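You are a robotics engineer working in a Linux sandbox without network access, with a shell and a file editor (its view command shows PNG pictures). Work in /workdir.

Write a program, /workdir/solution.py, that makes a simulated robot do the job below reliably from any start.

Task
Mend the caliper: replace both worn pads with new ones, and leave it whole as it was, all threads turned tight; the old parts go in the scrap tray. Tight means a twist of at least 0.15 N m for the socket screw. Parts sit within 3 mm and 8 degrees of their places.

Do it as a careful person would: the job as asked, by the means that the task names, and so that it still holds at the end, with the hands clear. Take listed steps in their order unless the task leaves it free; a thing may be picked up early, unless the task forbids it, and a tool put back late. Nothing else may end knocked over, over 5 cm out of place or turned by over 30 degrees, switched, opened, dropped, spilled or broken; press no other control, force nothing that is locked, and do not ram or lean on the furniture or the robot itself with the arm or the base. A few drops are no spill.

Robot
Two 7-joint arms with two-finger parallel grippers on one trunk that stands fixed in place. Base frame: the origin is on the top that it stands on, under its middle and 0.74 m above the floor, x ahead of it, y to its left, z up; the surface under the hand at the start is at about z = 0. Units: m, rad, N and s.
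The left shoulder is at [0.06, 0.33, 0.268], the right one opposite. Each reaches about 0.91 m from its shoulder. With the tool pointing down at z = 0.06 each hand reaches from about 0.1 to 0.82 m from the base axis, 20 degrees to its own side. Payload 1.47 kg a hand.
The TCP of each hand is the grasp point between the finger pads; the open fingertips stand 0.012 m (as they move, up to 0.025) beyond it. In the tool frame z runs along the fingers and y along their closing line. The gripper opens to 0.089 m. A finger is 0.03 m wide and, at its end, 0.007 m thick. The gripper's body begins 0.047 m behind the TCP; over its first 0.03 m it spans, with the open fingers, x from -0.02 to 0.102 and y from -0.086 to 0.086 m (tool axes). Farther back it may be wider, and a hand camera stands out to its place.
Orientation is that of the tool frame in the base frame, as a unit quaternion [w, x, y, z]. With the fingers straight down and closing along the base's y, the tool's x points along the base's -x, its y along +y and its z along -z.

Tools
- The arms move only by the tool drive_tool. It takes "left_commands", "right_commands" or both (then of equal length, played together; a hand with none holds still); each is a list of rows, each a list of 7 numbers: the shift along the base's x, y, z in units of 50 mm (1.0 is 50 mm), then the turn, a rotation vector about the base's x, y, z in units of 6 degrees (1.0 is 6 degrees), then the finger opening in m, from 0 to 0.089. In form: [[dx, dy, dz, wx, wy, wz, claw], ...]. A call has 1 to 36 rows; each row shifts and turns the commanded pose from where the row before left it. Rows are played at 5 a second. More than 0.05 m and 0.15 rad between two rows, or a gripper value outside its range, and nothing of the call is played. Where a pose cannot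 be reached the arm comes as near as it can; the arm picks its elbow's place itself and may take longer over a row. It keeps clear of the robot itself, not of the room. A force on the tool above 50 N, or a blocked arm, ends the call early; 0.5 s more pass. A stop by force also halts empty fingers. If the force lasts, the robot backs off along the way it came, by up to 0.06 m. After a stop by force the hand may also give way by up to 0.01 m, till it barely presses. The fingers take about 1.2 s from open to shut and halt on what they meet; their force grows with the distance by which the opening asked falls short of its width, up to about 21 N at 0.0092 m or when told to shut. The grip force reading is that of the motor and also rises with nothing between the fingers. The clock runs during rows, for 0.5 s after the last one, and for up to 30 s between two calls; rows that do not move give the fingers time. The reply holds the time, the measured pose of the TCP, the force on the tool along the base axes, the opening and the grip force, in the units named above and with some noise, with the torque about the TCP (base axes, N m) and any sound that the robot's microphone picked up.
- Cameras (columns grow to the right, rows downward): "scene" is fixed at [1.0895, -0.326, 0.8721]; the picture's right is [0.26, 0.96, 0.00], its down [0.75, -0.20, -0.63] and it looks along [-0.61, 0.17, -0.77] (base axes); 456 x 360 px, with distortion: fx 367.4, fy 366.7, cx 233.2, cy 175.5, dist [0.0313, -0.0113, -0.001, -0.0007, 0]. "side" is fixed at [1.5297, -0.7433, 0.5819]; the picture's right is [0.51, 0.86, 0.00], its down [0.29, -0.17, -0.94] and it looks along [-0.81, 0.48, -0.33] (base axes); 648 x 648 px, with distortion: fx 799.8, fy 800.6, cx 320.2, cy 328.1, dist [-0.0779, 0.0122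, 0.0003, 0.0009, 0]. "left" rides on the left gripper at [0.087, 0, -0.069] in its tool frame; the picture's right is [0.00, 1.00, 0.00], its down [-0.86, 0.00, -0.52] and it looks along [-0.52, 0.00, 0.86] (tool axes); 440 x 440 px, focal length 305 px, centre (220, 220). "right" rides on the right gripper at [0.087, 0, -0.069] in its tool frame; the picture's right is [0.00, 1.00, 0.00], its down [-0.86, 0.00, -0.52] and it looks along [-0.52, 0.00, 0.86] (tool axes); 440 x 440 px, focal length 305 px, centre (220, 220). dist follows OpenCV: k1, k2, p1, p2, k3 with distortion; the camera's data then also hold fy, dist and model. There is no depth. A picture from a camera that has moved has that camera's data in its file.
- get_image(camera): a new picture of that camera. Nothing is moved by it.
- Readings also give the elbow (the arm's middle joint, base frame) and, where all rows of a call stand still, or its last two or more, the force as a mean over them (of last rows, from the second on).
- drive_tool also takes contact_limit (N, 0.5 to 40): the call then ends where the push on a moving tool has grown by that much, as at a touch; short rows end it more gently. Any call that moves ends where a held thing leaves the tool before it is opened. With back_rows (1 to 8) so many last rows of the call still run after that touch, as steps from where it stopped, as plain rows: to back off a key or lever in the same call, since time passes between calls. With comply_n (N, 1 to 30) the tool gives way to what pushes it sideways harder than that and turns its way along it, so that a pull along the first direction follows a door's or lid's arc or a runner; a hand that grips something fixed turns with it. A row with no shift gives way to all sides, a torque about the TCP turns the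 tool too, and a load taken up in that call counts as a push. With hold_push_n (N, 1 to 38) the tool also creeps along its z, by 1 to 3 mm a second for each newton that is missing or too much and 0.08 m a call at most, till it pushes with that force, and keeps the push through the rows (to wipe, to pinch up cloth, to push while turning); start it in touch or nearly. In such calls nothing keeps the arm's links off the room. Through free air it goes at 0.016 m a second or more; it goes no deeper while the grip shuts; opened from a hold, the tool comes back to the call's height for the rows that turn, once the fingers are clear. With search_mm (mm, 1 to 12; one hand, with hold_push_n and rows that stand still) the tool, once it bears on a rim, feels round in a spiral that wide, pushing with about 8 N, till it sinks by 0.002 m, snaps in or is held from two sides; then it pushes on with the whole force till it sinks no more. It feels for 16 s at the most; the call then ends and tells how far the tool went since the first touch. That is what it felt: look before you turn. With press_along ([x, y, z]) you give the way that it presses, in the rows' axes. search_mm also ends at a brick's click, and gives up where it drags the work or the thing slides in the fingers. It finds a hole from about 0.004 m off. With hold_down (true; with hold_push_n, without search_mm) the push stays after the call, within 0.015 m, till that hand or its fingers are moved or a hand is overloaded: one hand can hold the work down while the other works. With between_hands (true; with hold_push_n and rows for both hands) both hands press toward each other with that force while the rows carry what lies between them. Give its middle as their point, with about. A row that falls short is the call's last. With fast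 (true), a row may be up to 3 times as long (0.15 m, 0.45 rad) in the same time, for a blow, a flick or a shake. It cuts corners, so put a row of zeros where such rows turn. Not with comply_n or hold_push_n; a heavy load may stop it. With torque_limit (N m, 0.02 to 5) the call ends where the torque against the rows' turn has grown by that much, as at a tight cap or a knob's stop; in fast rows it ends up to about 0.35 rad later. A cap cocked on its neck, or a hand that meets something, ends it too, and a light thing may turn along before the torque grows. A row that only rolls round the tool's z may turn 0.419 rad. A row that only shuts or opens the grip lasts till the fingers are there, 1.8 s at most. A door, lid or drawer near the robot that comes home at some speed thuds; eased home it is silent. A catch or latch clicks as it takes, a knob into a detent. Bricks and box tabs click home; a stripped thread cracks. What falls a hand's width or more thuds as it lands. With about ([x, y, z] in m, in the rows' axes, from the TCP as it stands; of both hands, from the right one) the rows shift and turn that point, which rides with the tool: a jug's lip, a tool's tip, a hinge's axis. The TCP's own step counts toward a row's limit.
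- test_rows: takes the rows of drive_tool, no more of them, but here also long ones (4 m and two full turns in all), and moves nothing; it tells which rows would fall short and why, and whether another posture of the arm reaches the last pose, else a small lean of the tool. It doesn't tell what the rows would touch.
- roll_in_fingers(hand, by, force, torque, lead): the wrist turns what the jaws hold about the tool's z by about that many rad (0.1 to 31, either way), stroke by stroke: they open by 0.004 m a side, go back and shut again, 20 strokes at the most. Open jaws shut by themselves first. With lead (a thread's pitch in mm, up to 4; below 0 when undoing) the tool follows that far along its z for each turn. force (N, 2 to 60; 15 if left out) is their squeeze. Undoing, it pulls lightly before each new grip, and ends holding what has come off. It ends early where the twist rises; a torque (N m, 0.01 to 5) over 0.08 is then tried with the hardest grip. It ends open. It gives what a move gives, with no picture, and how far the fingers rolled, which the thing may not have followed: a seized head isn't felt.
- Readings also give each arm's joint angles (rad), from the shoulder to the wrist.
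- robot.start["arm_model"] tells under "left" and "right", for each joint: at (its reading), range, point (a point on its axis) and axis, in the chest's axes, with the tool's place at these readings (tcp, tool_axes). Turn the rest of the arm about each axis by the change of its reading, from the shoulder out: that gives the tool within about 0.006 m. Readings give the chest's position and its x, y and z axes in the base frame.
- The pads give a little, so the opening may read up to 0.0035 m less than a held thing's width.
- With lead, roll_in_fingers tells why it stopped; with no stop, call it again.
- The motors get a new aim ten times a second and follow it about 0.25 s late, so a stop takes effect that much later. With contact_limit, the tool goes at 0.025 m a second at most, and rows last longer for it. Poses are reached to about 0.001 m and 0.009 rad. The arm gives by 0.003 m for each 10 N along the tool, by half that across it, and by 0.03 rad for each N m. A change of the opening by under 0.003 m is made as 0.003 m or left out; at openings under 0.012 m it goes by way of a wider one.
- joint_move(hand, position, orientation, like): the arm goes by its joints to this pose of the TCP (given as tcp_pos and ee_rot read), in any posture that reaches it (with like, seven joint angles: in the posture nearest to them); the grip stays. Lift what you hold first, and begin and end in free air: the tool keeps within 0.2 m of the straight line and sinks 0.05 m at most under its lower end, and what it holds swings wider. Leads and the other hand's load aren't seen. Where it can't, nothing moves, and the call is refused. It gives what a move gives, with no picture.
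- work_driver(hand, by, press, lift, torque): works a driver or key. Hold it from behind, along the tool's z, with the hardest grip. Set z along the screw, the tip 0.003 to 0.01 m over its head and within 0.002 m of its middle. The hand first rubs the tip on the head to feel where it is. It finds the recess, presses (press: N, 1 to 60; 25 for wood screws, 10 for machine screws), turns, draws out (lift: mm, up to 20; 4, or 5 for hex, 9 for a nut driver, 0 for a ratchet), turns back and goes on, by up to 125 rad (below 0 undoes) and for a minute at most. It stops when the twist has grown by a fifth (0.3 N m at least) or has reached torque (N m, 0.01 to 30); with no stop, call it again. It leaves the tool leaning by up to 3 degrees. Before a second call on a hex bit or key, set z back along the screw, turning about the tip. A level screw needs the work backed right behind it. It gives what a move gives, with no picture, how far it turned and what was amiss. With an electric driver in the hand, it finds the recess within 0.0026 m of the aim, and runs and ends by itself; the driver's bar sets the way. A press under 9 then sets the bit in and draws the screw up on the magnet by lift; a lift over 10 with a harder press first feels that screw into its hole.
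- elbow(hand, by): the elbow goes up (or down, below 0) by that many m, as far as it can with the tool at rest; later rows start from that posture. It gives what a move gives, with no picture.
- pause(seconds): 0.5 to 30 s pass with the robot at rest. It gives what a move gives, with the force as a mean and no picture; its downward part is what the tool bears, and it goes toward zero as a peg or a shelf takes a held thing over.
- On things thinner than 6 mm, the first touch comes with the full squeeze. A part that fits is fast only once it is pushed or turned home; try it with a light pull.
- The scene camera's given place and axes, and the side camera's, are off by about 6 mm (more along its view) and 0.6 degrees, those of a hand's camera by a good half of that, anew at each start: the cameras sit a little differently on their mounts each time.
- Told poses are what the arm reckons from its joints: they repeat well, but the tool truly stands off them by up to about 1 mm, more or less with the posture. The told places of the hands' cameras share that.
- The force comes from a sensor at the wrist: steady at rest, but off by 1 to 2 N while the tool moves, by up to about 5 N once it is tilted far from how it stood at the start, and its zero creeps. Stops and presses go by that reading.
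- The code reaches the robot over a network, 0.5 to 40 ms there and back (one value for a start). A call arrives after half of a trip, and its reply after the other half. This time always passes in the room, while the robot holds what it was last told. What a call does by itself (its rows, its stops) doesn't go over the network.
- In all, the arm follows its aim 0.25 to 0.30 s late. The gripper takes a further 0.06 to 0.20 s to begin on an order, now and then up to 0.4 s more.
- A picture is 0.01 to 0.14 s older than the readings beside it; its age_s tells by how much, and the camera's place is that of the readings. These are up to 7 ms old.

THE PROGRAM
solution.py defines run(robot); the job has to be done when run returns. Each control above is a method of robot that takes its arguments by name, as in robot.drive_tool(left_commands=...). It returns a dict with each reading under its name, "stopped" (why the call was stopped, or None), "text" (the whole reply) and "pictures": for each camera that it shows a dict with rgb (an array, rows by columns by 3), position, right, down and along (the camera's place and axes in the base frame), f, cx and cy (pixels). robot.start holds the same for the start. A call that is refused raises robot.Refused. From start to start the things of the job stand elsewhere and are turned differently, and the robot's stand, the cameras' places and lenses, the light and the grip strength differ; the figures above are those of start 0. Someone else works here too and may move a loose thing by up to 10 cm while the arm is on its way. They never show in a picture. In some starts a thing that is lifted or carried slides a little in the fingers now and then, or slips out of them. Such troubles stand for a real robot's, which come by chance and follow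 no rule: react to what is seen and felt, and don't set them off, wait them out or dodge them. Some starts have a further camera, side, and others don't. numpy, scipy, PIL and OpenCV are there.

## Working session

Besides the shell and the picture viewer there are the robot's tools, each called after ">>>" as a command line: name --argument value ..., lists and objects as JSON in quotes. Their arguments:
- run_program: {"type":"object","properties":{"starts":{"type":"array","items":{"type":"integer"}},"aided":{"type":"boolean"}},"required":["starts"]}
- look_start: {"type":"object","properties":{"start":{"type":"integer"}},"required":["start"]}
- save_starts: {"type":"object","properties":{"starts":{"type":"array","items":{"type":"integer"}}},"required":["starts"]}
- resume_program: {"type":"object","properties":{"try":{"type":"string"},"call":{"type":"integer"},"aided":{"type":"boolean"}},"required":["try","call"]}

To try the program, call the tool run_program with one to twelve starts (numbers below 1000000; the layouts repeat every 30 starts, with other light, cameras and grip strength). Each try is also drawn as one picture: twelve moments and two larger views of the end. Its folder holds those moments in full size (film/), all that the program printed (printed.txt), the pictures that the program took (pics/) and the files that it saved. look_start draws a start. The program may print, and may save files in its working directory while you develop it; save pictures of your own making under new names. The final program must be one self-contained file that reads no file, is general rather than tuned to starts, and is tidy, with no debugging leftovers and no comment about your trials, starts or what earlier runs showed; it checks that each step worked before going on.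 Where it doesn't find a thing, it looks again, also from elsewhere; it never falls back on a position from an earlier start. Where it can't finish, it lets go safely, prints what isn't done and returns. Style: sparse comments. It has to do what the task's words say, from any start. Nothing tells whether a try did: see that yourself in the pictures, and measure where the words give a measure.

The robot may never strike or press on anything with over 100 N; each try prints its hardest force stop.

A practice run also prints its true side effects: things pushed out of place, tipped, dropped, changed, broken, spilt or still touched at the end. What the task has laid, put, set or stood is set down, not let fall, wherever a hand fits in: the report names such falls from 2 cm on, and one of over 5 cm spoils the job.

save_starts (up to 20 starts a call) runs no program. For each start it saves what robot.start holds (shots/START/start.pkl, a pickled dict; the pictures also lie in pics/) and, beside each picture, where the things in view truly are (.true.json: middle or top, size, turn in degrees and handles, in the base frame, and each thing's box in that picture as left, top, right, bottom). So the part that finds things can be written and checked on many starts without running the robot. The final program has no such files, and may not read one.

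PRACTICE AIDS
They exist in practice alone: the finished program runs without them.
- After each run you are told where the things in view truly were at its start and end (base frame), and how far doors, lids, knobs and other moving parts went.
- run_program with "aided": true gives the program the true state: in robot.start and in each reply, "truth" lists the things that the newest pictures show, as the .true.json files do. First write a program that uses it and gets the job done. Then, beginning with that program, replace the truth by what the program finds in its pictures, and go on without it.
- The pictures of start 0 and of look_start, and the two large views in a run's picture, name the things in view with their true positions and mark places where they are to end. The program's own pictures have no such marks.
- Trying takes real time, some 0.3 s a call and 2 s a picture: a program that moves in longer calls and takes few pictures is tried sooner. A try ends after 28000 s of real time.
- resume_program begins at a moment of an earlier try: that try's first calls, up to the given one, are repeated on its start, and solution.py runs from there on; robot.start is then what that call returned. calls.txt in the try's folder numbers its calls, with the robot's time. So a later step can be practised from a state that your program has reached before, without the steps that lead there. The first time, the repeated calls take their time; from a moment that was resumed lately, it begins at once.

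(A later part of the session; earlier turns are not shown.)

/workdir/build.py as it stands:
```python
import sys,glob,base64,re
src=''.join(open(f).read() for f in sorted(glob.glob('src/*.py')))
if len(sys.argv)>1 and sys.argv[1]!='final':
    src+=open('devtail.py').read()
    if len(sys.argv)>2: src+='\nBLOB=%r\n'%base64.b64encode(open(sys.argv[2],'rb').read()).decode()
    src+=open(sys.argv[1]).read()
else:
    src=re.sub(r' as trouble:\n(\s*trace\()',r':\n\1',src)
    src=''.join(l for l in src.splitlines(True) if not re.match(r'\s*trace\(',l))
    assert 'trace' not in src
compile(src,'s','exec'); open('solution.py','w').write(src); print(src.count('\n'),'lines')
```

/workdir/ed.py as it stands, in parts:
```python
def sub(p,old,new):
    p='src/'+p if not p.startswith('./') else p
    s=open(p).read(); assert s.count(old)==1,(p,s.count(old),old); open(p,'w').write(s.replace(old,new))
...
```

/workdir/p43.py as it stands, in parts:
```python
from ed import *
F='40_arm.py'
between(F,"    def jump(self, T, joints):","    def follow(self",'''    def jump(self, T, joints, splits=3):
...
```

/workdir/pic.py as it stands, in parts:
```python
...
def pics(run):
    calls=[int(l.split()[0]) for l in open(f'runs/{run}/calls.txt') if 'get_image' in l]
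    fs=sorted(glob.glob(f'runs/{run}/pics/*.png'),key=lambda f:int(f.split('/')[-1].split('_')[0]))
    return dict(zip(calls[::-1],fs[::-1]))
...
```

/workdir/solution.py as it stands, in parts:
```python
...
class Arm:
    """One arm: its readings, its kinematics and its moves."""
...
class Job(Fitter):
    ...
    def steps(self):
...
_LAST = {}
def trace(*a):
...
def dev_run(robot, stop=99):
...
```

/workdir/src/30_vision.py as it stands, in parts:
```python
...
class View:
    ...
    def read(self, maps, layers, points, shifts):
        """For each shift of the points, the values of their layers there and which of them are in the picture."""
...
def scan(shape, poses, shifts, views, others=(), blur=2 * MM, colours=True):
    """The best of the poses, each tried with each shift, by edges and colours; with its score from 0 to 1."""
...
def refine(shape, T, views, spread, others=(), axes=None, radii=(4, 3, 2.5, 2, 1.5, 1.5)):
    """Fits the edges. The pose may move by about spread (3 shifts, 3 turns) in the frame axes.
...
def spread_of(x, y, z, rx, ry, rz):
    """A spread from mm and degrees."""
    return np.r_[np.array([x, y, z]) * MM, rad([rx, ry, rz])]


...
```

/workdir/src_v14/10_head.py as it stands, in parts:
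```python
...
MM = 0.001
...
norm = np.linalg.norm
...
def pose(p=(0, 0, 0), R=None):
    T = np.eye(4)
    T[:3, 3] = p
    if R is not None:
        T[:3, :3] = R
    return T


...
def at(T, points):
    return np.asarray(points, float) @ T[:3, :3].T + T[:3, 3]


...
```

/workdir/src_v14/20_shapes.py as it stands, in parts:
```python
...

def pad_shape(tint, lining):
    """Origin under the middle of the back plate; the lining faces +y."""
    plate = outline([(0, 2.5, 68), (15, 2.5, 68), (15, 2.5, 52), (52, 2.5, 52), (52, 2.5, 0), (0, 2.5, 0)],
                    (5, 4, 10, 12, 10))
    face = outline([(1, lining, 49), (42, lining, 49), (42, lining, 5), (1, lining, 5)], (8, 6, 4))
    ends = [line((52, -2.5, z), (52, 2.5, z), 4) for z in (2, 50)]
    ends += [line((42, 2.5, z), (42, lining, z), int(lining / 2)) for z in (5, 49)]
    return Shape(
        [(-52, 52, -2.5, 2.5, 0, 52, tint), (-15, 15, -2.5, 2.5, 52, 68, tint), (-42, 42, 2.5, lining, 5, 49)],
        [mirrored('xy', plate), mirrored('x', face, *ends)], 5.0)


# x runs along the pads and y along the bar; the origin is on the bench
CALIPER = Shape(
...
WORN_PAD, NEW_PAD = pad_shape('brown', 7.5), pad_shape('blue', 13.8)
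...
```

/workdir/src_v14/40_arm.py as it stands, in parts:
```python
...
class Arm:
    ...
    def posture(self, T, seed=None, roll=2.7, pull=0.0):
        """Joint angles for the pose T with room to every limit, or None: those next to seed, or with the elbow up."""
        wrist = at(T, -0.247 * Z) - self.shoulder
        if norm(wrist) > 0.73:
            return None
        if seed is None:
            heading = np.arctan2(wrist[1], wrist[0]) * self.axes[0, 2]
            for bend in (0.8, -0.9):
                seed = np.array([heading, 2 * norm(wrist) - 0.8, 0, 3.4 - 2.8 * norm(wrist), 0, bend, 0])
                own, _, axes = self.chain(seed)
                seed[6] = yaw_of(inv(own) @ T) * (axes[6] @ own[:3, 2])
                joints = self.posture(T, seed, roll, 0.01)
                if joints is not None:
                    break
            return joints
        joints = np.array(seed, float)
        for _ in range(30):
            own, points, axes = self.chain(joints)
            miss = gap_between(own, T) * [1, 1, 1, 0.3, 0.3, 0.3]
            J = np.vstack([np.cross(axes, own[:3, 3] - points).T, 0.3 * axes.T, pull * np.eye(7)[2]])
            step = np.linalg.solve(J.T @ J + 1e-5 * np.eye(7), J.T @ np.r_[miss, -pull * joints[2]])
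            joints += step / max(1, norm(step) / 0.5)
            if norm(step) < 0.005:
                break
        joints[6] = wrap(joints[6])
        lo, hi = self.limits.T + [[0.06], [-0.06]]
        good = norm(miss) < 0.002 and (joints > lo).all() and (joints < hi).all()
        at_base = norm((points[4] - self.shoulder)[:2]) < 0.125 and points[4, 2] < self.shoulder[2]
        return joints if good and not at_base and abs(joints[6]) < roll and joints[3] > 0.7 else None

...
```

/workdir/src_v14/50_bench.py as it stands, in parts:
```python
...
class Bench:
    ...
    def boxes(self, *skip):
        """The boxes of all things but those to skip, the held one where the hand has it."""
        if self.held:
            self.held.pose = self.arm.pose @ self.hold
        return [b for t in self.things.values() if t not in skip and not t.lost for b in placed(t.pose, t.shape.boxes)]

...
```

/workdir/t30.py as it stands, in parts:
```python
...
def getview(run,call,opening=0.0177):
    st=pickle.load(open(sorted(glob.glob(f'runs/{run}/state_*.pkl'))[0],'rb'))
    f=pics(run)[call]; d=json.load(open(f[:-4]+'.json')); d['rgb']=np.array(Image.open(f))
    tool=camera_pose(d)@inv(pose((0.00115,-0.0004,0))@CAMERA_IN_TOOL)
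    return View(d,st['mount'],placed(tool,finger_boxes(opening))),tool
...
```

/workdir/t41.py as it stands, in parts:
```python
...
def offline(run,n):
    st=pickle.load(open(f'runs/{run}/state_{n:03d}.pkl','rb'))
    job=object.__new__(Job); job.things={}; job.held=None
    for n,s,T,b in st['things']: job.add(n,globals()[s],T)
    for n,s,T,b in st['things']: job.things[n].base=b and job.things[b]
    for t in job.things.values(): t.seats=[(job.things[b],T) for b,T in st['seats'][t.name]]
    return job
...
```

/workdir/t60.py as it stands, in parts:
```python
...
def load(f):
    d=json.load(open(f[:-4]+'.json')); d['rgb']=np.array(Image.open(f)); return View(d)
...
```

```bash
cd /workdir && cat > p48.py <<'EOF'
from ed import *
sub('40_arm.py', "if norm(step) < 0.005:", "if norm(step) < 0.0015:")
EOF
python3 p48.py; python3 - <<'EOF'
import re,glob,numpy as np,collections
for R in ('070','071','075','076','078'):
    S=collections.defaultdict(list)
    for f in glob.glob(f'runs/{R}*/log.txt'):
        for l in open(f):
            m=re.match(r'\[\d+ \d+s\] (inspect|gauge|locate) (new pad|worn pad|rack|spring|bar|tray|holder|key|caliper)( \d)? ([\d.]+) ',l)
            if m: S[m[1]+' '+m[2]].append(float(m[4]))
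            m=re.match(r'\[\d+ \d+s\] in tray ([\d.]+)',l)
            if m: S['in tray'].append(float(m[1]))
    print(R,' | '.join(f'{k} {len(v)} {np.min(v):.2f}/{np.percentile(v,10):.2f}/{np.median(v):.2f}' for k,v in sorted(S.items()) if 'pad' in k or 'tray' in k or 'rack' in k))
EOF
grep -c 'lowered new pad' runs/078*/log.txt | tr '\n' ' '; grep -h 'take new pad' runs/07[0-8]*/log.txt | awk '{print $7}' | sort | uniq -c
```

```text
070 gauge new pad 36 0.63/0.71/0.78 | gauge worn pad 24 0.62/0.67/0.78 | in tray 24 0.68/0.70/0.81 | inspect new pad 74 0.74/0.81/0.88 | inspect worn pad 24 0.66/0.72/0.81 | locate rack 48 0.76/0.83/0.90 | locate tray 48 0.75/0.80/0.89
071 gauge new pad 22 0.71/0.73/0.79 | gauge worn pad 22 0.66/0.70/0.77 | in tray 22 0.67/0.74/0.82 | inspect new pad 68 0.76/0.80/0.89 | inspect worn pad 26 0.71/0.76/0.85 | locate rack 46 0.77/0.81/0.89 | locate tray 46 0.71/0.81/0.90
075 gauge new pad 39 0.66/0.71/0.77 | gauge worn pad 24 0.64/0.67/0.74 | in tray 24 0.63/0.72/0.80 | inspect new pad 76 0.76/0.82/0.89 | inspect worn pad 25 0.68/0.74/0.82 | locate rack 48 0.80/0.85/0.91 | locate tray 48 0.72/0.81/0.90
076 gauge new pad 68 0.68/0.74/0.78 | gauge worn pad 24 0.62/0.69/0.76 | in tray 24 0.67/0.74/0.79 | inspect new pad 76 0.75/0.82/0.89 | inspect worn pad 25 0.68/0.75/0.82 | locate rack 48 0.77/0.85/0.92 | locate tray 48 0.75/0.84/0.91
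078 gauge new pad 22 0.70/0.71/0.80 | gauge worn pad 22 0.69/0.71/0.78 | in tray 22 0.57/0.67/0.73 | inspect new pad 66 0.71/0.81/0.88 | inspect worn pad 22 0.72/0.75/0.81 | locate rack 44 0.77/0.81/0.89 | locate tray 44 0.74/0.85/0.89
runs/078_start251/log.txt:2 runs/078_start252/log.txt:2 runs/078_start253/log.txt:2 runs/078_start255/log.txt:2 runs/078_start256/log.txt:2 runs/078_start257/log.txt:0 runs/078_start258/log.txt:2 runs/078_start259/log.txt:2 runs/078_start260/log.txt:2 runs/078_start261/log.txt:2 runs/078_start262/log.txt:2 runs/078_start276/log.txt:2       8 0.005
    115 0.03
```

```bash
cd /workdir && for f in t50 t51 t52; do echo "## $f"; head -c 900 $f.py; done; grep -H 'hunt \(worn\|new\) pad' runs/06[2-9]*/log.txt runs/07*/log.txt | cut -c6-110
```

```text
## t50
from off import *
job=full('075_start238',467); key=job.things['key']; key.base=None
R=np.array([[0.08,-1,0],[-1,-0.08,0],[0,0,-1.]]).T; R=R/norm(R,axis=0)
key.pose=pose((0.345,0.2015,0.0479),R)@pose(-KEY.middle)
G=job.pinches(key); rows=[]
for g in G:
    T=key.pose@g.tool; e=job.reaches(T,g)
    if e is not None:
        lo=job.arm.posture(T); hi=job.arm.posture(over(T,HOVER),lo); w=at(T,-0.247*Z)-job.arm.shoulder
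        rows.append((round(g.cost+e,2),round(e,2),g.width,T[:3,2],lo,hi,round(norm(w[:2]),3)))
for r in sorted(rows,key=lambda r:r[0])[::6][:25]: print(*r)
g,p=job.plan(key,sum(job.homes(key).values(),job.stops(key)),G); T=key.pose@g.tool; lo=job.arm.posture(T)
print(g.cost,job.reaches(T,g),T[:3,2],lo,job.arm.posture(over(T,HOVER),lo),at(T,-0.247*Z)-job.arm.shoulder)
print(job.arm.link_balls(lo)[1][::5]); print(job.arm.chain(lo)[1])
## t51
from off import *
import glob
n=max(int(f[-7:-4]) for f in glob.glob('runs/075_start299/state_*.pkl'))
job=full('075_start299',n); p=job.things['spring 2']; p.base=None
R=np.array([[-0.06,1,0],[0,0,1.],[1,0.06,0]]).T; R=R/norm(R,axis=0)
p.pose=pose((0.6982,-0.3895,0.0069),R)@pose(-p.shape.middle)
G=job.pinches(p); t=time.time()
g,pl=job.plan(p,sum(job.homes(p).values(),job.stops(p)),G); T=p.pose@g.tool; lo=job.arm.posture(T)
print(time.time()-t,g.cost,job.reaches(T,g),T[:3,2],lo,pl[:3,3],pl[:3,2],(pl@g.tool)[:3,2],job.arm.posture(pl@g.tool))
a=job.arm; a.pose=a.aim=raised(T,0.052); a.joints=a.posture(a.aim,lo); a.opening=0.08; print(a.joints)
job.held,job.hold,job.grasp=p,inv(g.tool)@pose(g.point)@spin(X*-0.06)@pose(-g.point),g
for sign in (1,-1):
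  job.hold=inv(g.tool)@pose(g.point)@spin(X*sign*0.06)@pose(-g.point)
  pl=job.plan(p,job.stops(p),[g._replace(tool=inv(job.hold))])[1]; T=rai## t52
import glob,re
for f in sorted(glob.glob('runs/0[67]*/log.txt')):
    L=open(f).read().split('\n'); cur=None
    for l in L:
        if ' take ' in l and '=====' not in l or 'STATE' in l:
            if cur and (cur[1].split()[6]=='0.005' or len(cur[2])>1): print(f[5:18],cur[1][:60],cur[2][:14],cur[3][:3])
            cur=[f,l,[],[]] if 'take new pad' in l else None
        elif cur and 'lowered' in l: cur[2].append(float(l.split()[6]))
        elif cur and 'gauge new' in l: cur[3].append(re.sub(' +',' ',l.split('pad')[1][2:]))
062_start191/log.txt:[415 791s] hunt new pad 2 1.7269 0.8816 None [ 0.6565 -0.4925  0.0078] [[-0.69, -0.7
062_start191/log.txt:[438 834s] hunt new pad 2 1.6894 0.8645 None [ 0.656  -0.4917  0.008 ] [[-0.69, -0.7
062_start191/log.txt:[474 895s] hunt new pad 2 1.7434 0.8953 None [ 0.5251 -0.4018  0.0075] [[0.73, -0.69
063_start191/log.txt:[440 841s] hunt new pad 2 0.3618 0.3608 None [0.2118 0.0403 0.022 ] [[-0.24, 0.97, -
063_start191/log.txt:[502 984s] hunt new pad 2 0.5155 0.4774 None [0.2121 0.0403 0.0229] [[-0.21, 0.98, 0
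063_start191/log.txt:[564 1118s] hunt new pad 2 0.5142 0.4856 None [0.2122 0.0404 0.0227] [[-0.21, 0.98, 
063_start191/log.txt:[626 1246s] hunt new pad 2 0.4969 0.4588 None [ 0.2662 -0.0212  0.0308] [[0.98, 0.21
063_start191/log.txt:[688 1382s] hunt new pad 2 0.7148 0.6215 None [0.2796 0.0559 0.0109] [[0.21, -0.98, 
064_start191/log.txt:[406 776s] hunt new pad 2 1.1237 0.8077 None [ 0.5688 -0.1383  0.0928] [[0.71, -0.71
064_start191/log.txt:[418 806s] hunt new pad 2 1.2034 0.8551 None [ 0.5687 -0.1386  0.0926] [[0.71, -0.7,
064_start191/log.txt:[430 838s] hunt new pad 2 1.1732 0.8248 None [ 0.5688 -0.1384  0.0928] [[0.71, -0.71
064_start191/log.txt:[442 868s] hunt new pad 2 1.2173 0.8665 None [ 0.5686 -0.1386  0.0927] [[0.71, -0.71
064_start191/log.txt:[454 896s] hunt new pad 2 1.1956 0.8458 None [ 0.5687 -0.1385  0.093 ] [[0.71, -0.71
064_start191/log.txt:[472 944s] hunt new pad 2 0.4402 0.4568 None [ 0.2557 -0.0226  0.0364] [[0.98, 0.21,
065_start210/log.txt:[256 482s] hunt worn pad 2 0.8793 0.5822 caliper [ 0.5518 -0.1555  0.0721] [[0.71, -
065_start210/log.txt:[268 509s] hunt worn pad 2 1.1742 0.8272 None [0.2619 0.0382 0.0155] [[-0.11, -0.99,
067_start210/log.txt:[255 478s] hunt worn pad 2 1.723 0.8764 None [ 0.4209 -0.0453  0.0045] [[0.81, 0.59,
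067_start210/log.txt:[290 535s] hunt worn pad 2 1.6111 0.7949 tray [0.2383 0.0245 0.0113] [[-0.2, -0.98, 
067_start210/log.txt:[316 586s] hunt worn pad 2 0.8006 0.5294 caliper [ 0.5492 -0.1583  0.0722] [[0.7, -0
067_start210/log.txt:[346 655s] hunt worn pad 2 0.8145 0.5366 caliper [ 0.5486 -0.1569  0.0735] [[0.71, -
067_start210/log.txt:[379 730s] hunt worn pad 2 0.8246 0.748 None [0.2913 0.0037 0.0188] [[0.14, 0.99, -0
067_start210/log.txt:[406 790s] hunt worn pad 2 0.8892 0.8074 None [0.291  0.0038 0.0183] [[0.14, 0.99, -
067_start210/log.txt:[424 829s] hunt worn pad 2 0.8247 0.5592 caliper [ 0.5485 -0.1587  0.0711] [[0.71, -
067_start210/log.txt:[444 871s] hunt worn pad 2 0.4203 0.298 None [ 0.2913 -0.0326  0.009 ] [[-0.88, 0.48
067_start210/log.txt:[495 981s] hunt worn pad 2 0.833 0.5593 caliper [ 0.5493 -0.1586  0.0716] [[0.7, -0.
067_start210/log.txt:[516 1027s] hunt worn pad 2 0.7959 0.7748 None [0.2912 0.0038 0.0179] [[0.14, 0.99, 
067_start210/log.txt:[528 1050s] hunt worn pad 2 0.8337 0.5499 caliper [ 0.5487 -0.1578  0.0722] [[0.7, -
067_start210/log.txt:[548 1092s] hunt worn pad 2 0.8464 0.5721 caliper [ 0.5489 -0.1582  0.0721] [[0.7, -
067_start210/log.txt:[604 1211s] hunt worn pad 2 0.9001 0.8266 None [0.2908 0.0034 0.018 ] [[0.14, 0.99, 
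067_start210/log.txt:[635 1268s] hunt worn pad 2 1.6601 0.8311 tray [0.2384 0.0246 0.0112] [[-0.19, -0.98
067_start210/log.txt:[663 1321s] hunt worn pad 2 0.7765 0.5135 caliper [ 0.5491 -0.1584  0.0721] [[0.7, -
067_start210/log.txt:[687 1372s] hunt worn pad 2 0.7206 0.3906 None [0.3163 0.0503 0.0097] [[-0.98, 0.19,
067_start210/log.txt:[699 1398s] hunt worn pad 2 0.8164 0.5383 caliper [ 0.5494 -0.1581  0.0724] [[0.71, 
067_start210/log.txt:[725 1449s] hunt worn pad 2 0.7827 0.5404 caliper [ 0.5498 -0.1565  0.072 ] [[0.71, 
067_start210/log.txt:[745 1490s] hunt worn pad 2 0.8389 0.5501 caliper [ 0.5486 -0.1582  0.0722] [[0.7, -
067_start210/log.txt:[763 1526s] hunt worn pad 2 0.6795 0.3983 None [0.3158 0.051  0.0092] [[-0.98, 0.2, 
067_start210/log.txt:[781 1566s] hunt worn pad 2 0.7847 0.5234 caliper [ 0.5485 -0.1587  0.0708] [[0.71, 
067_start210/log.txt:[807 1618s] hunt worn pad 2 0.9153 0.6247 caliper [ 0.5514 -0.1554  0.0724] [[0.71, 
067_start210/log.txt:[876 1726s] hunt worn pad 2 0.7741 0.5025 caliper [ 0.551  -0.1556  0.0732] [[0.71, 
067_start210/log.txt:[888 1751s] hunt worn pad 2 0.7981 0.5323 caliper [ 0.5511 -0.1553  0.0718] [[0.71, 
067_start210/log.txt:[924 1822s] hunt worn pad 2 0.8429 0.5601 caliper [ 0.5492 -0.1583  0.0714] [[0.71, 
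067_start210/log.txt:[936 1845s] hunt worn pad 2 0.6599 0.4141 caliper [ 0.5511 -0.1554  0.0721] [[0.71, 
067_start210/log.txt:[956 1884s] hunt worn pad 2 0.8416 0.5665 caliper [ 0.5504 -0.155   0.073 ] [[0.71, 
067_start210/log.txt:[968 1908s] hunt worn pad 2 0.8173 0.5333 caliper [ 0.5487 -0.157   0.0729] [[0.71, 
067_start210/log.txt:[992 1958s] hunt worn pad 2 0.202 0.1235 None [ 0.6532 -0.3167  0.0049] [[-0.4, 0.92
067_start210/log.txt:[1010 1994s] hunt worn pad 2 0.7725 0.506 caliper [ 0.5493 -0.1576  0.073 ] [[0.7, -
067_start210/log.txt:[1022 2016s] hunt worn pad 2 0.6226 0.4 caliper [ 0.5504 -0.1555  0.0738] [[0.71, -0
067_start210/log.txt:[1042 2058s] hunt worn pad 2 0.8256 0.5523 caliper [ 0.5515 -0.1555  0.0724] [[0.71,
067_start210/log.txt:[1054 2084s] hunt worn pad 2 0.7712 0.4902 caliper [ 0.5479 -0.1572  0.0729] [[0.71,
067_start210/log.txt:[1078 2135s] hunt worn pad 2 0.2191 0.1567 None [ 0.8526 -0.2181  0.0049] [[-0.71, 0
067_start210/log.txt:[1096 2174s] hunt worn pad 2 0.8121 0.5337 caliper [ 0.5487 -0.1572  0.0727] [[0.71,
067_start210/log.txt:[1108 2196s] hunt worn pad 2 0.6866 0.4505 caliper [ 0.5502 -0.1582  0.0719] [[0.71,
067_start210/log.txt:[1128 2235s] hunt worn pad 2 0.8163 0.5442 caliper [ 0.5515 -0.1555  0.0724] [[0.71,
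067_start210/log.txt:[1140 2260s] hunt worn pad 2 0.7708 0.481 caliper [ 0.5497 -0.1553  0.072 ] [[0.71, 
067_start210/log.txt:[1176 2339s] hunt worn pad 2 0.6195 0.3025 None [0.3153 0.0523 0.0087] [[-0.99, 0.16
067_start210/log.txt:[1188 2363s] hunt worn pad 2 0.8573 0.5755 caliper [ 0.5487 -0.1566  0.0732] [[0.71,
068_start210/log.txt:[257 489s] hunt worn pad 2 1.4231 0.7816 None [0.2757 0.0184 0.0084] [[-0.41, -0.91,
068_start210/log.txt:[273 522s] hunt worn pad 2 1.4658 0.8173 None [0.2757 0.0187 0.0081] [[-0.41, -0.91,
068_start210/log.txt:[287 553s] hunt worn pad 2 1.4153 0.7692 None [0.2757 0.0185 0.0081] [[-0.41, -0.91,
068_start210/log.txt:[301 584s] hunt worn pad 2 1.433 0.7869 None [0.2757 0.0186 0.0084] [[-0.41, -0.91, 
068_start210/log.txt:[315 615s] hunt worn pad 2 1.4039 0.7611 None [0.2757 0.0184 0.0085] [[-0.41, -0.91,
068_start210/log.txt:[329 647s] hunt worn pad 2 1.4197 0.7727 None [0.2757 0.0184 0.0085] [[-0.41, -0.91,
069_start210/log.txt:[252 473s] hunt worn pad 2 1.5543 0.8108 caliper [ 0.5495 -0.1569  0.0721] [[0.71, -
069_start210/log.txt:[279 526s] hunt worn pad 2 1.5135 0.8588 None [ 0.2211 -0.0116  0.0195] [[0.11, 0.96
069_start210/log.txt:[311 583s] hunt worn pad 2 1.4755 0.8172 None [0.3074 0.0101 0.0188] [[0.21, 0.98, 0
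069_start210/log.txt:[348 648s] hunt worn pad 2 1.524 0.8742 None [ 0.2311 -0.002   0.0094] [[0.23, 0.97,
069_start210/log.txt:[383 704s] hunt worn pad 2 1.5345 0.8697 None [ 0.2366 -0.0031  0.0089] [[0.2, 0.98,
069_start210/log.txt:[413 754s] hunt worn pad 2 1.4389 0.7892 None [0.3117 0.008  0.0187] [[0.21, 0.98, 0
069_start210/log.txt:[461 832s] hunt worn pad 2 1.3879 0.7687 None [0.3243 0.0056 0.0086] [[-0.21, -0.98,
069_start210/log.txt:[485 880s] hunt worn pad 2 1.4812 0.8477 None [ 0.3389 -0.0018  0.0203] [[-0.2, -0.9
069_start210/log.txt:[519 936s] hunt worn pad 2 1.3375 0.5711 tray [0.2436 0.0234 0.0139] [[-0.21, -0.98,
069_start210/log.txt:[547 990s] hunt worn pad 2 1.5046 0.8401 None [0.2942 0.0419 0.0161] [[0.84, 0.51, -
069_start210/log.txt:[579 1046s] hunt worn pad 2 1.4894 0.8388 None [0.2884 0.0514 0.0181] [[0.96, -0.21,
069_start210/log.txt:[605 1102s] hunt worn pad 2 1.5175 0.8436 None [0.2587 0.023  0.0187] [[-0.85, 0.52,
069_start210/log.txt:[638 1163s] hunt worn pad 2 1.4859 0.8173 None [0.313  0.0114 0.0123] [[-0.16, -0.99
069_start210/log.txt:[665 1219s] hunt worn pad 2 1.4443 0.8077 None [ 0.2749 -0.006   0.0163] [[0.72, 0.7
069_start210/log.txt:[865 1524s] hunt worn pad 2 1.7026 0.8575 None [ 0.2665 -0.1811  0.0044] [[-0.7, -0.
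069_start210/log.txt:[897 1580s] hunt worn pad 2 1.4858 0.8613 None [0.2501 0.0311 0.0086] [[-0.32, -0.95
069_start210/log.txt:[922 1629s] hunt worn pad 2 1.4553 0.809 None [0.2517 0.0347 0.009 ] [[-0.06, -1.0, 
069_start210/log.txt:[935 1657s] hunt worn pad 2 1.462 0.823 None [0.2514 0.0348 0.0087] [[-0.06, -1.0, -
069_start210/log.txt:[971 1718s] hunt worn pad 2 1.5031 0.8593 None [0.3063 0.0101 0.0086] [[-0.32, -0.95
069_start210/log.txt:[984 1745s] hunt worn pad 2 1.5025 0.8537 None [0.3062 0.0103 0.0083] [[-0.31, -0.95
069_start210/log.txt:[1012 1800s] hunt worn pad 2 1.4474 0.8082 None [ 0.2429 -0.0243  0.0163] [[-0.98, 0
069_start210/log.txt:[1045 1855s] hunt worn pad 2 1.1411 0.4668 tray [0.2329 0.0264 0.0118] [[0.19, 0.98,
069_start210/log.txt:[1057 1878s] hunt worn pad 2 1.1325 0.4472 tray [0.2331 0.0263 0.0119] [[0.19, 0.98,
069_start210/log.txt:[1069 1901s] hunt worn pad 2 1.1692 0.476 tray [0.2323 0.0237 0.0132] [[0.2, 0.98, 0
069_start210/log.txt:[1081 1925s] hunt worn pad 2 1.1656 0.4917 tray [0.2328 0.0266 0.0117] [[0.19, 0.98,
069_start210/log.txt:[1143 2052s] hunt worn pad 2 1.4689 0.8276 None [ 0.2423 -0.0085  0.0181] [[-0.87, 0
071_start226/log.txt:[272 501s] hunt new pad 2 1.3497 0.8251 rack [0.2401 0.0242 0.0395] [[0.75, 0.67, 0.
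071_start227/log.txt:[254 486s] hunt worn pad 2 1.6538 0.8997 caliper [0.479  0.228  0.0726] [[-0.71, -0.
071_start229/log.txt:[290 554s] hunt worn pad 2 1.6629 0.8883 caliper [ 0.5496 -0.156   0.071 ] [[0.71, -
071_start245/log.txt:[489 960s] hunt worn pad 2 1.3472 0.7173 None [0.2787 0.0911 0.0085] [[0.28, -0.96, 
074_start245/log.txt:[489 961s] hunt worn pad 2 1.1643 0.6406 None [ 0.3377 -0.0715  0.0189] [[0.1, 1.0, 
074_start245/log.txt:[507 1000s] hunt worn pad 2 1.1029 0.5826 None [ 0.3378 -0.0712  0.0189] [[0.1, 1.0,
074_start245/log.txt:[525 1040s] hunt worn pad 2 1.1988 0.6725 None [ 0.3373 -0.0714  0.0185] [[0.1, 1.0,
074_start245/log.txt:[550 1097s] hunt worn pad 2 1.2311 0.7055 None [ 0.3374 -0.0712  0.019 ] [[0.1, 1.0,
075_start238/log.txt:[271 546s] hunt worn pad 2 1.5228 0.8088 caliper [0.2675 0.4402 0.072 ] [[-0.71, -0.
076_start254/log.txt:[427 866s] hunt worn pad 2 1.6376 0.7872 caliper [ 0.6792 -0.2008  0.0713] [[0.0, -1
```

```bash
cd /workdir && sed -n '/^def pad_shape/,/^# x runs/p' src_v13/20_shapes.py; cat > t64.py <<'EOF'
from t41 import *
import t30,re
t30.trace=lambda *a:None
s=open('src_v13/20_shapes.py').read(); exec(s[s.index('def pad_shape'):s.index('# x runs')].replace('pad_shape','old_shape'))
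OLD={'worn':old_shape('brown',7.5),'new':old_shape('blue',13.8)}; NEW={'worn':WORN_PAD,'new':NEW_PAD}
rows=[]
for f in sorted(glob.glob('runs/06[29]*/log.txt')+glob.glob('runs/07*/log.txt')):
    run=f.split('/')[1]
    for l in open(f):
        m=re.match(r'\[(\d+) \d+s\] hunt ((worn|new) pad \d) ([\d.]+) ([\d.]+) (\w+) \[(.*?)\] (\[\[.*)',l)
        if not m or float(m[5])<0.58: continue
        n=int(m[1]); S=[int(x[x.index('state_')+6:-4]) for x in glob.glob(f'runs/{run}/state_*.pkl')]
        if not S: continue
        job=offline(run,max([x for x in S if x<n] or [min(S)])); job.things[m[2]].lost=True
        views=[getview(run,c,0.089)[0] for c in sorted(c for c in pics(run) if c<=n)[-3:]]
        u,_,vt=np.linalg.svd(np.array(eval(m[8])).T); T=pose(np.array(m[7].split(),float),u@vt)@pose(-OLD[m[3]].middle)
        out=[]
        for sh in (OLD[m[3]],NEW[m[3]]):
            T2,share=refine(sh,T,views,spread_of(2,2,2,3,3,3),job.boxes(),pose(at(T,sh.middle)))
            out+=[share,scan(sh,[T2],np.zeros((1,3)),views,job.boxes(),MM)[0]]
        rows.append(out); print(run,n,m[2],m[6],'lining up' if T[2,1]>0.5 else '',np.round(out,2))
print(np.mean(rows,0))
EOF
python3 t64.py
```

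```text
def pad_shape(tint, lining):
    """Origin under the middle of the back plate; the lining faces +y."""
    plate = outline([(0, 2.5, 68), (15, 2.5, 68), (15, 2.5, 52), (52, 2.5, 52), (52, 2.5, 0), (0, 2.5, 0)],
                    (5, 4, 10, 12, 10))
    return Shape(
        [(-52, 52, -2.5, 2.5, 0, 52, tint), (-15, 15, -2.5, 2.5, 52, 68, tint), (-42, 42, 2.5, lining, 3, 49)],
        [mirrored('xy', plate),
         mirrored('x', outline([(1, lining, 49), (42.2, lining, 49), (42.2, lining, 3), (1, lining, 3)], (8, 6, 4)))], 5.0)


# x runs along the pads and y along the bar; the origin is on the bench
062_start191 415 new pad 2 None  [0.88 0.85 0.87 0.81]
062_start191 438 new pad 2 None  [0.84 0.83 0.83 0.8 ]
062_start191 474 new pad 2 None  [0.89 0.85 0.87 0.82]
071_start226 272 new pad 2 rack  [0.83 0.48 0.84 0.48]
071_start227 254 worn pad 2 caliper  [0.91 0.7  0.91 0.71]
071_start229 290 worn pad 2 caliper  [0.91 0.73 0.92 0.73]
071_start245 489 worn pad 2 None  [0.71 0.83 0.72 0.8 ]
075_start238 271 worn pad 2 caliper  [0.79 0.67 0.81 0.67]
076_start254 427 worn pad 2 caliper  [0.79 0.77 0.75 0.8 ]
[0.83831125 0.74412541 0.83427815 0.73521595]
```

```bash
cd /workdir && cat > e17.py <<'EOF'
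_D = dict(rows=None, job=None, plan=set(), rng=None)
_lift, _play = Job.lift, Arm.play
def lift(self, part, grip):
    step = _LAST.get('step'); _D['job'] = self; _D['rows'] = None
    if step in _D['plan']:
        _D['plan'].discard(step); _D['rows'] = int(_D['rng'].integers(9, 28))
    return _lift(self, part, grip)
def play(self, steps, **options):
    job = _D['job']
    if _D['rows'] is None or not job.held or 'hold_push_n' in options or options.get('contact_limit') == 5:
        _D['rows'] = None
        return _play(self, steps, **options)
    if len(steps) <= _D['rows'] or options:
        _D['rows'] = max(_D['rows'] - len(steps), 0)
        return _play(self, steps, **options)
    k, _D['rows'] = _D['rows'], None
    _play(self, steps[:k] + [(T, job.grasp.width + 0.004) for T, _ in (steps[k:] + steps[-1:] * 4)[:4]])
    trace('FORCED DROP', job.held.name, self.pose[:3, 3])
    _play(self, [(self.aim, self.claw)] * 2 + [(self.aim, 0)] * 3)
    if self.opening < job.grasp.width - 0.004:
        self.stopped = 'the held thing left the tool'
        return False
    return _play(self, (steps[k:] + steps[-1:] * 4)[4:])
Job.lift, Arm.play = lift, play
def run(robot):
    rng = _D['rng'] = np.random.default_rng(int(abs(robot.start['left_tcp_pos'][0]) * 1e4 + abs(robot.start['pictures']['scene']['position'][0]) * 1e6))
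    carries = np.array([0, 13, 3, 12, 4, 5, 10, 11, 6, 7, 8, 9]); w = np.array([2, 2, 1.5, 1.5, 1, 1, 1, 1, 1, 1, 1.2, 1.2])
    _D['plan'] = set(map(int, rng.choice(carries, 3, replace=False, p=w / w.sum())))
    dev_run(robot)
EOF
python3 build.py e17.py; rm -rf src_v15; cp -r src src_v15; python3 - <<'EOF'
import runpy,pickle
g=runpy.run_path('solution.py'); s=pickle.load(open('shots/1000/start.pkl','rb'))
class R:
    start=s
    class Refused(Exception): pass
    def __getattr__(self,k): raise SystemExit('reached '+k)
g['run'](R())
EOF
rm -f log.txt
```

```text
2132 lines
reached drive_tool
```

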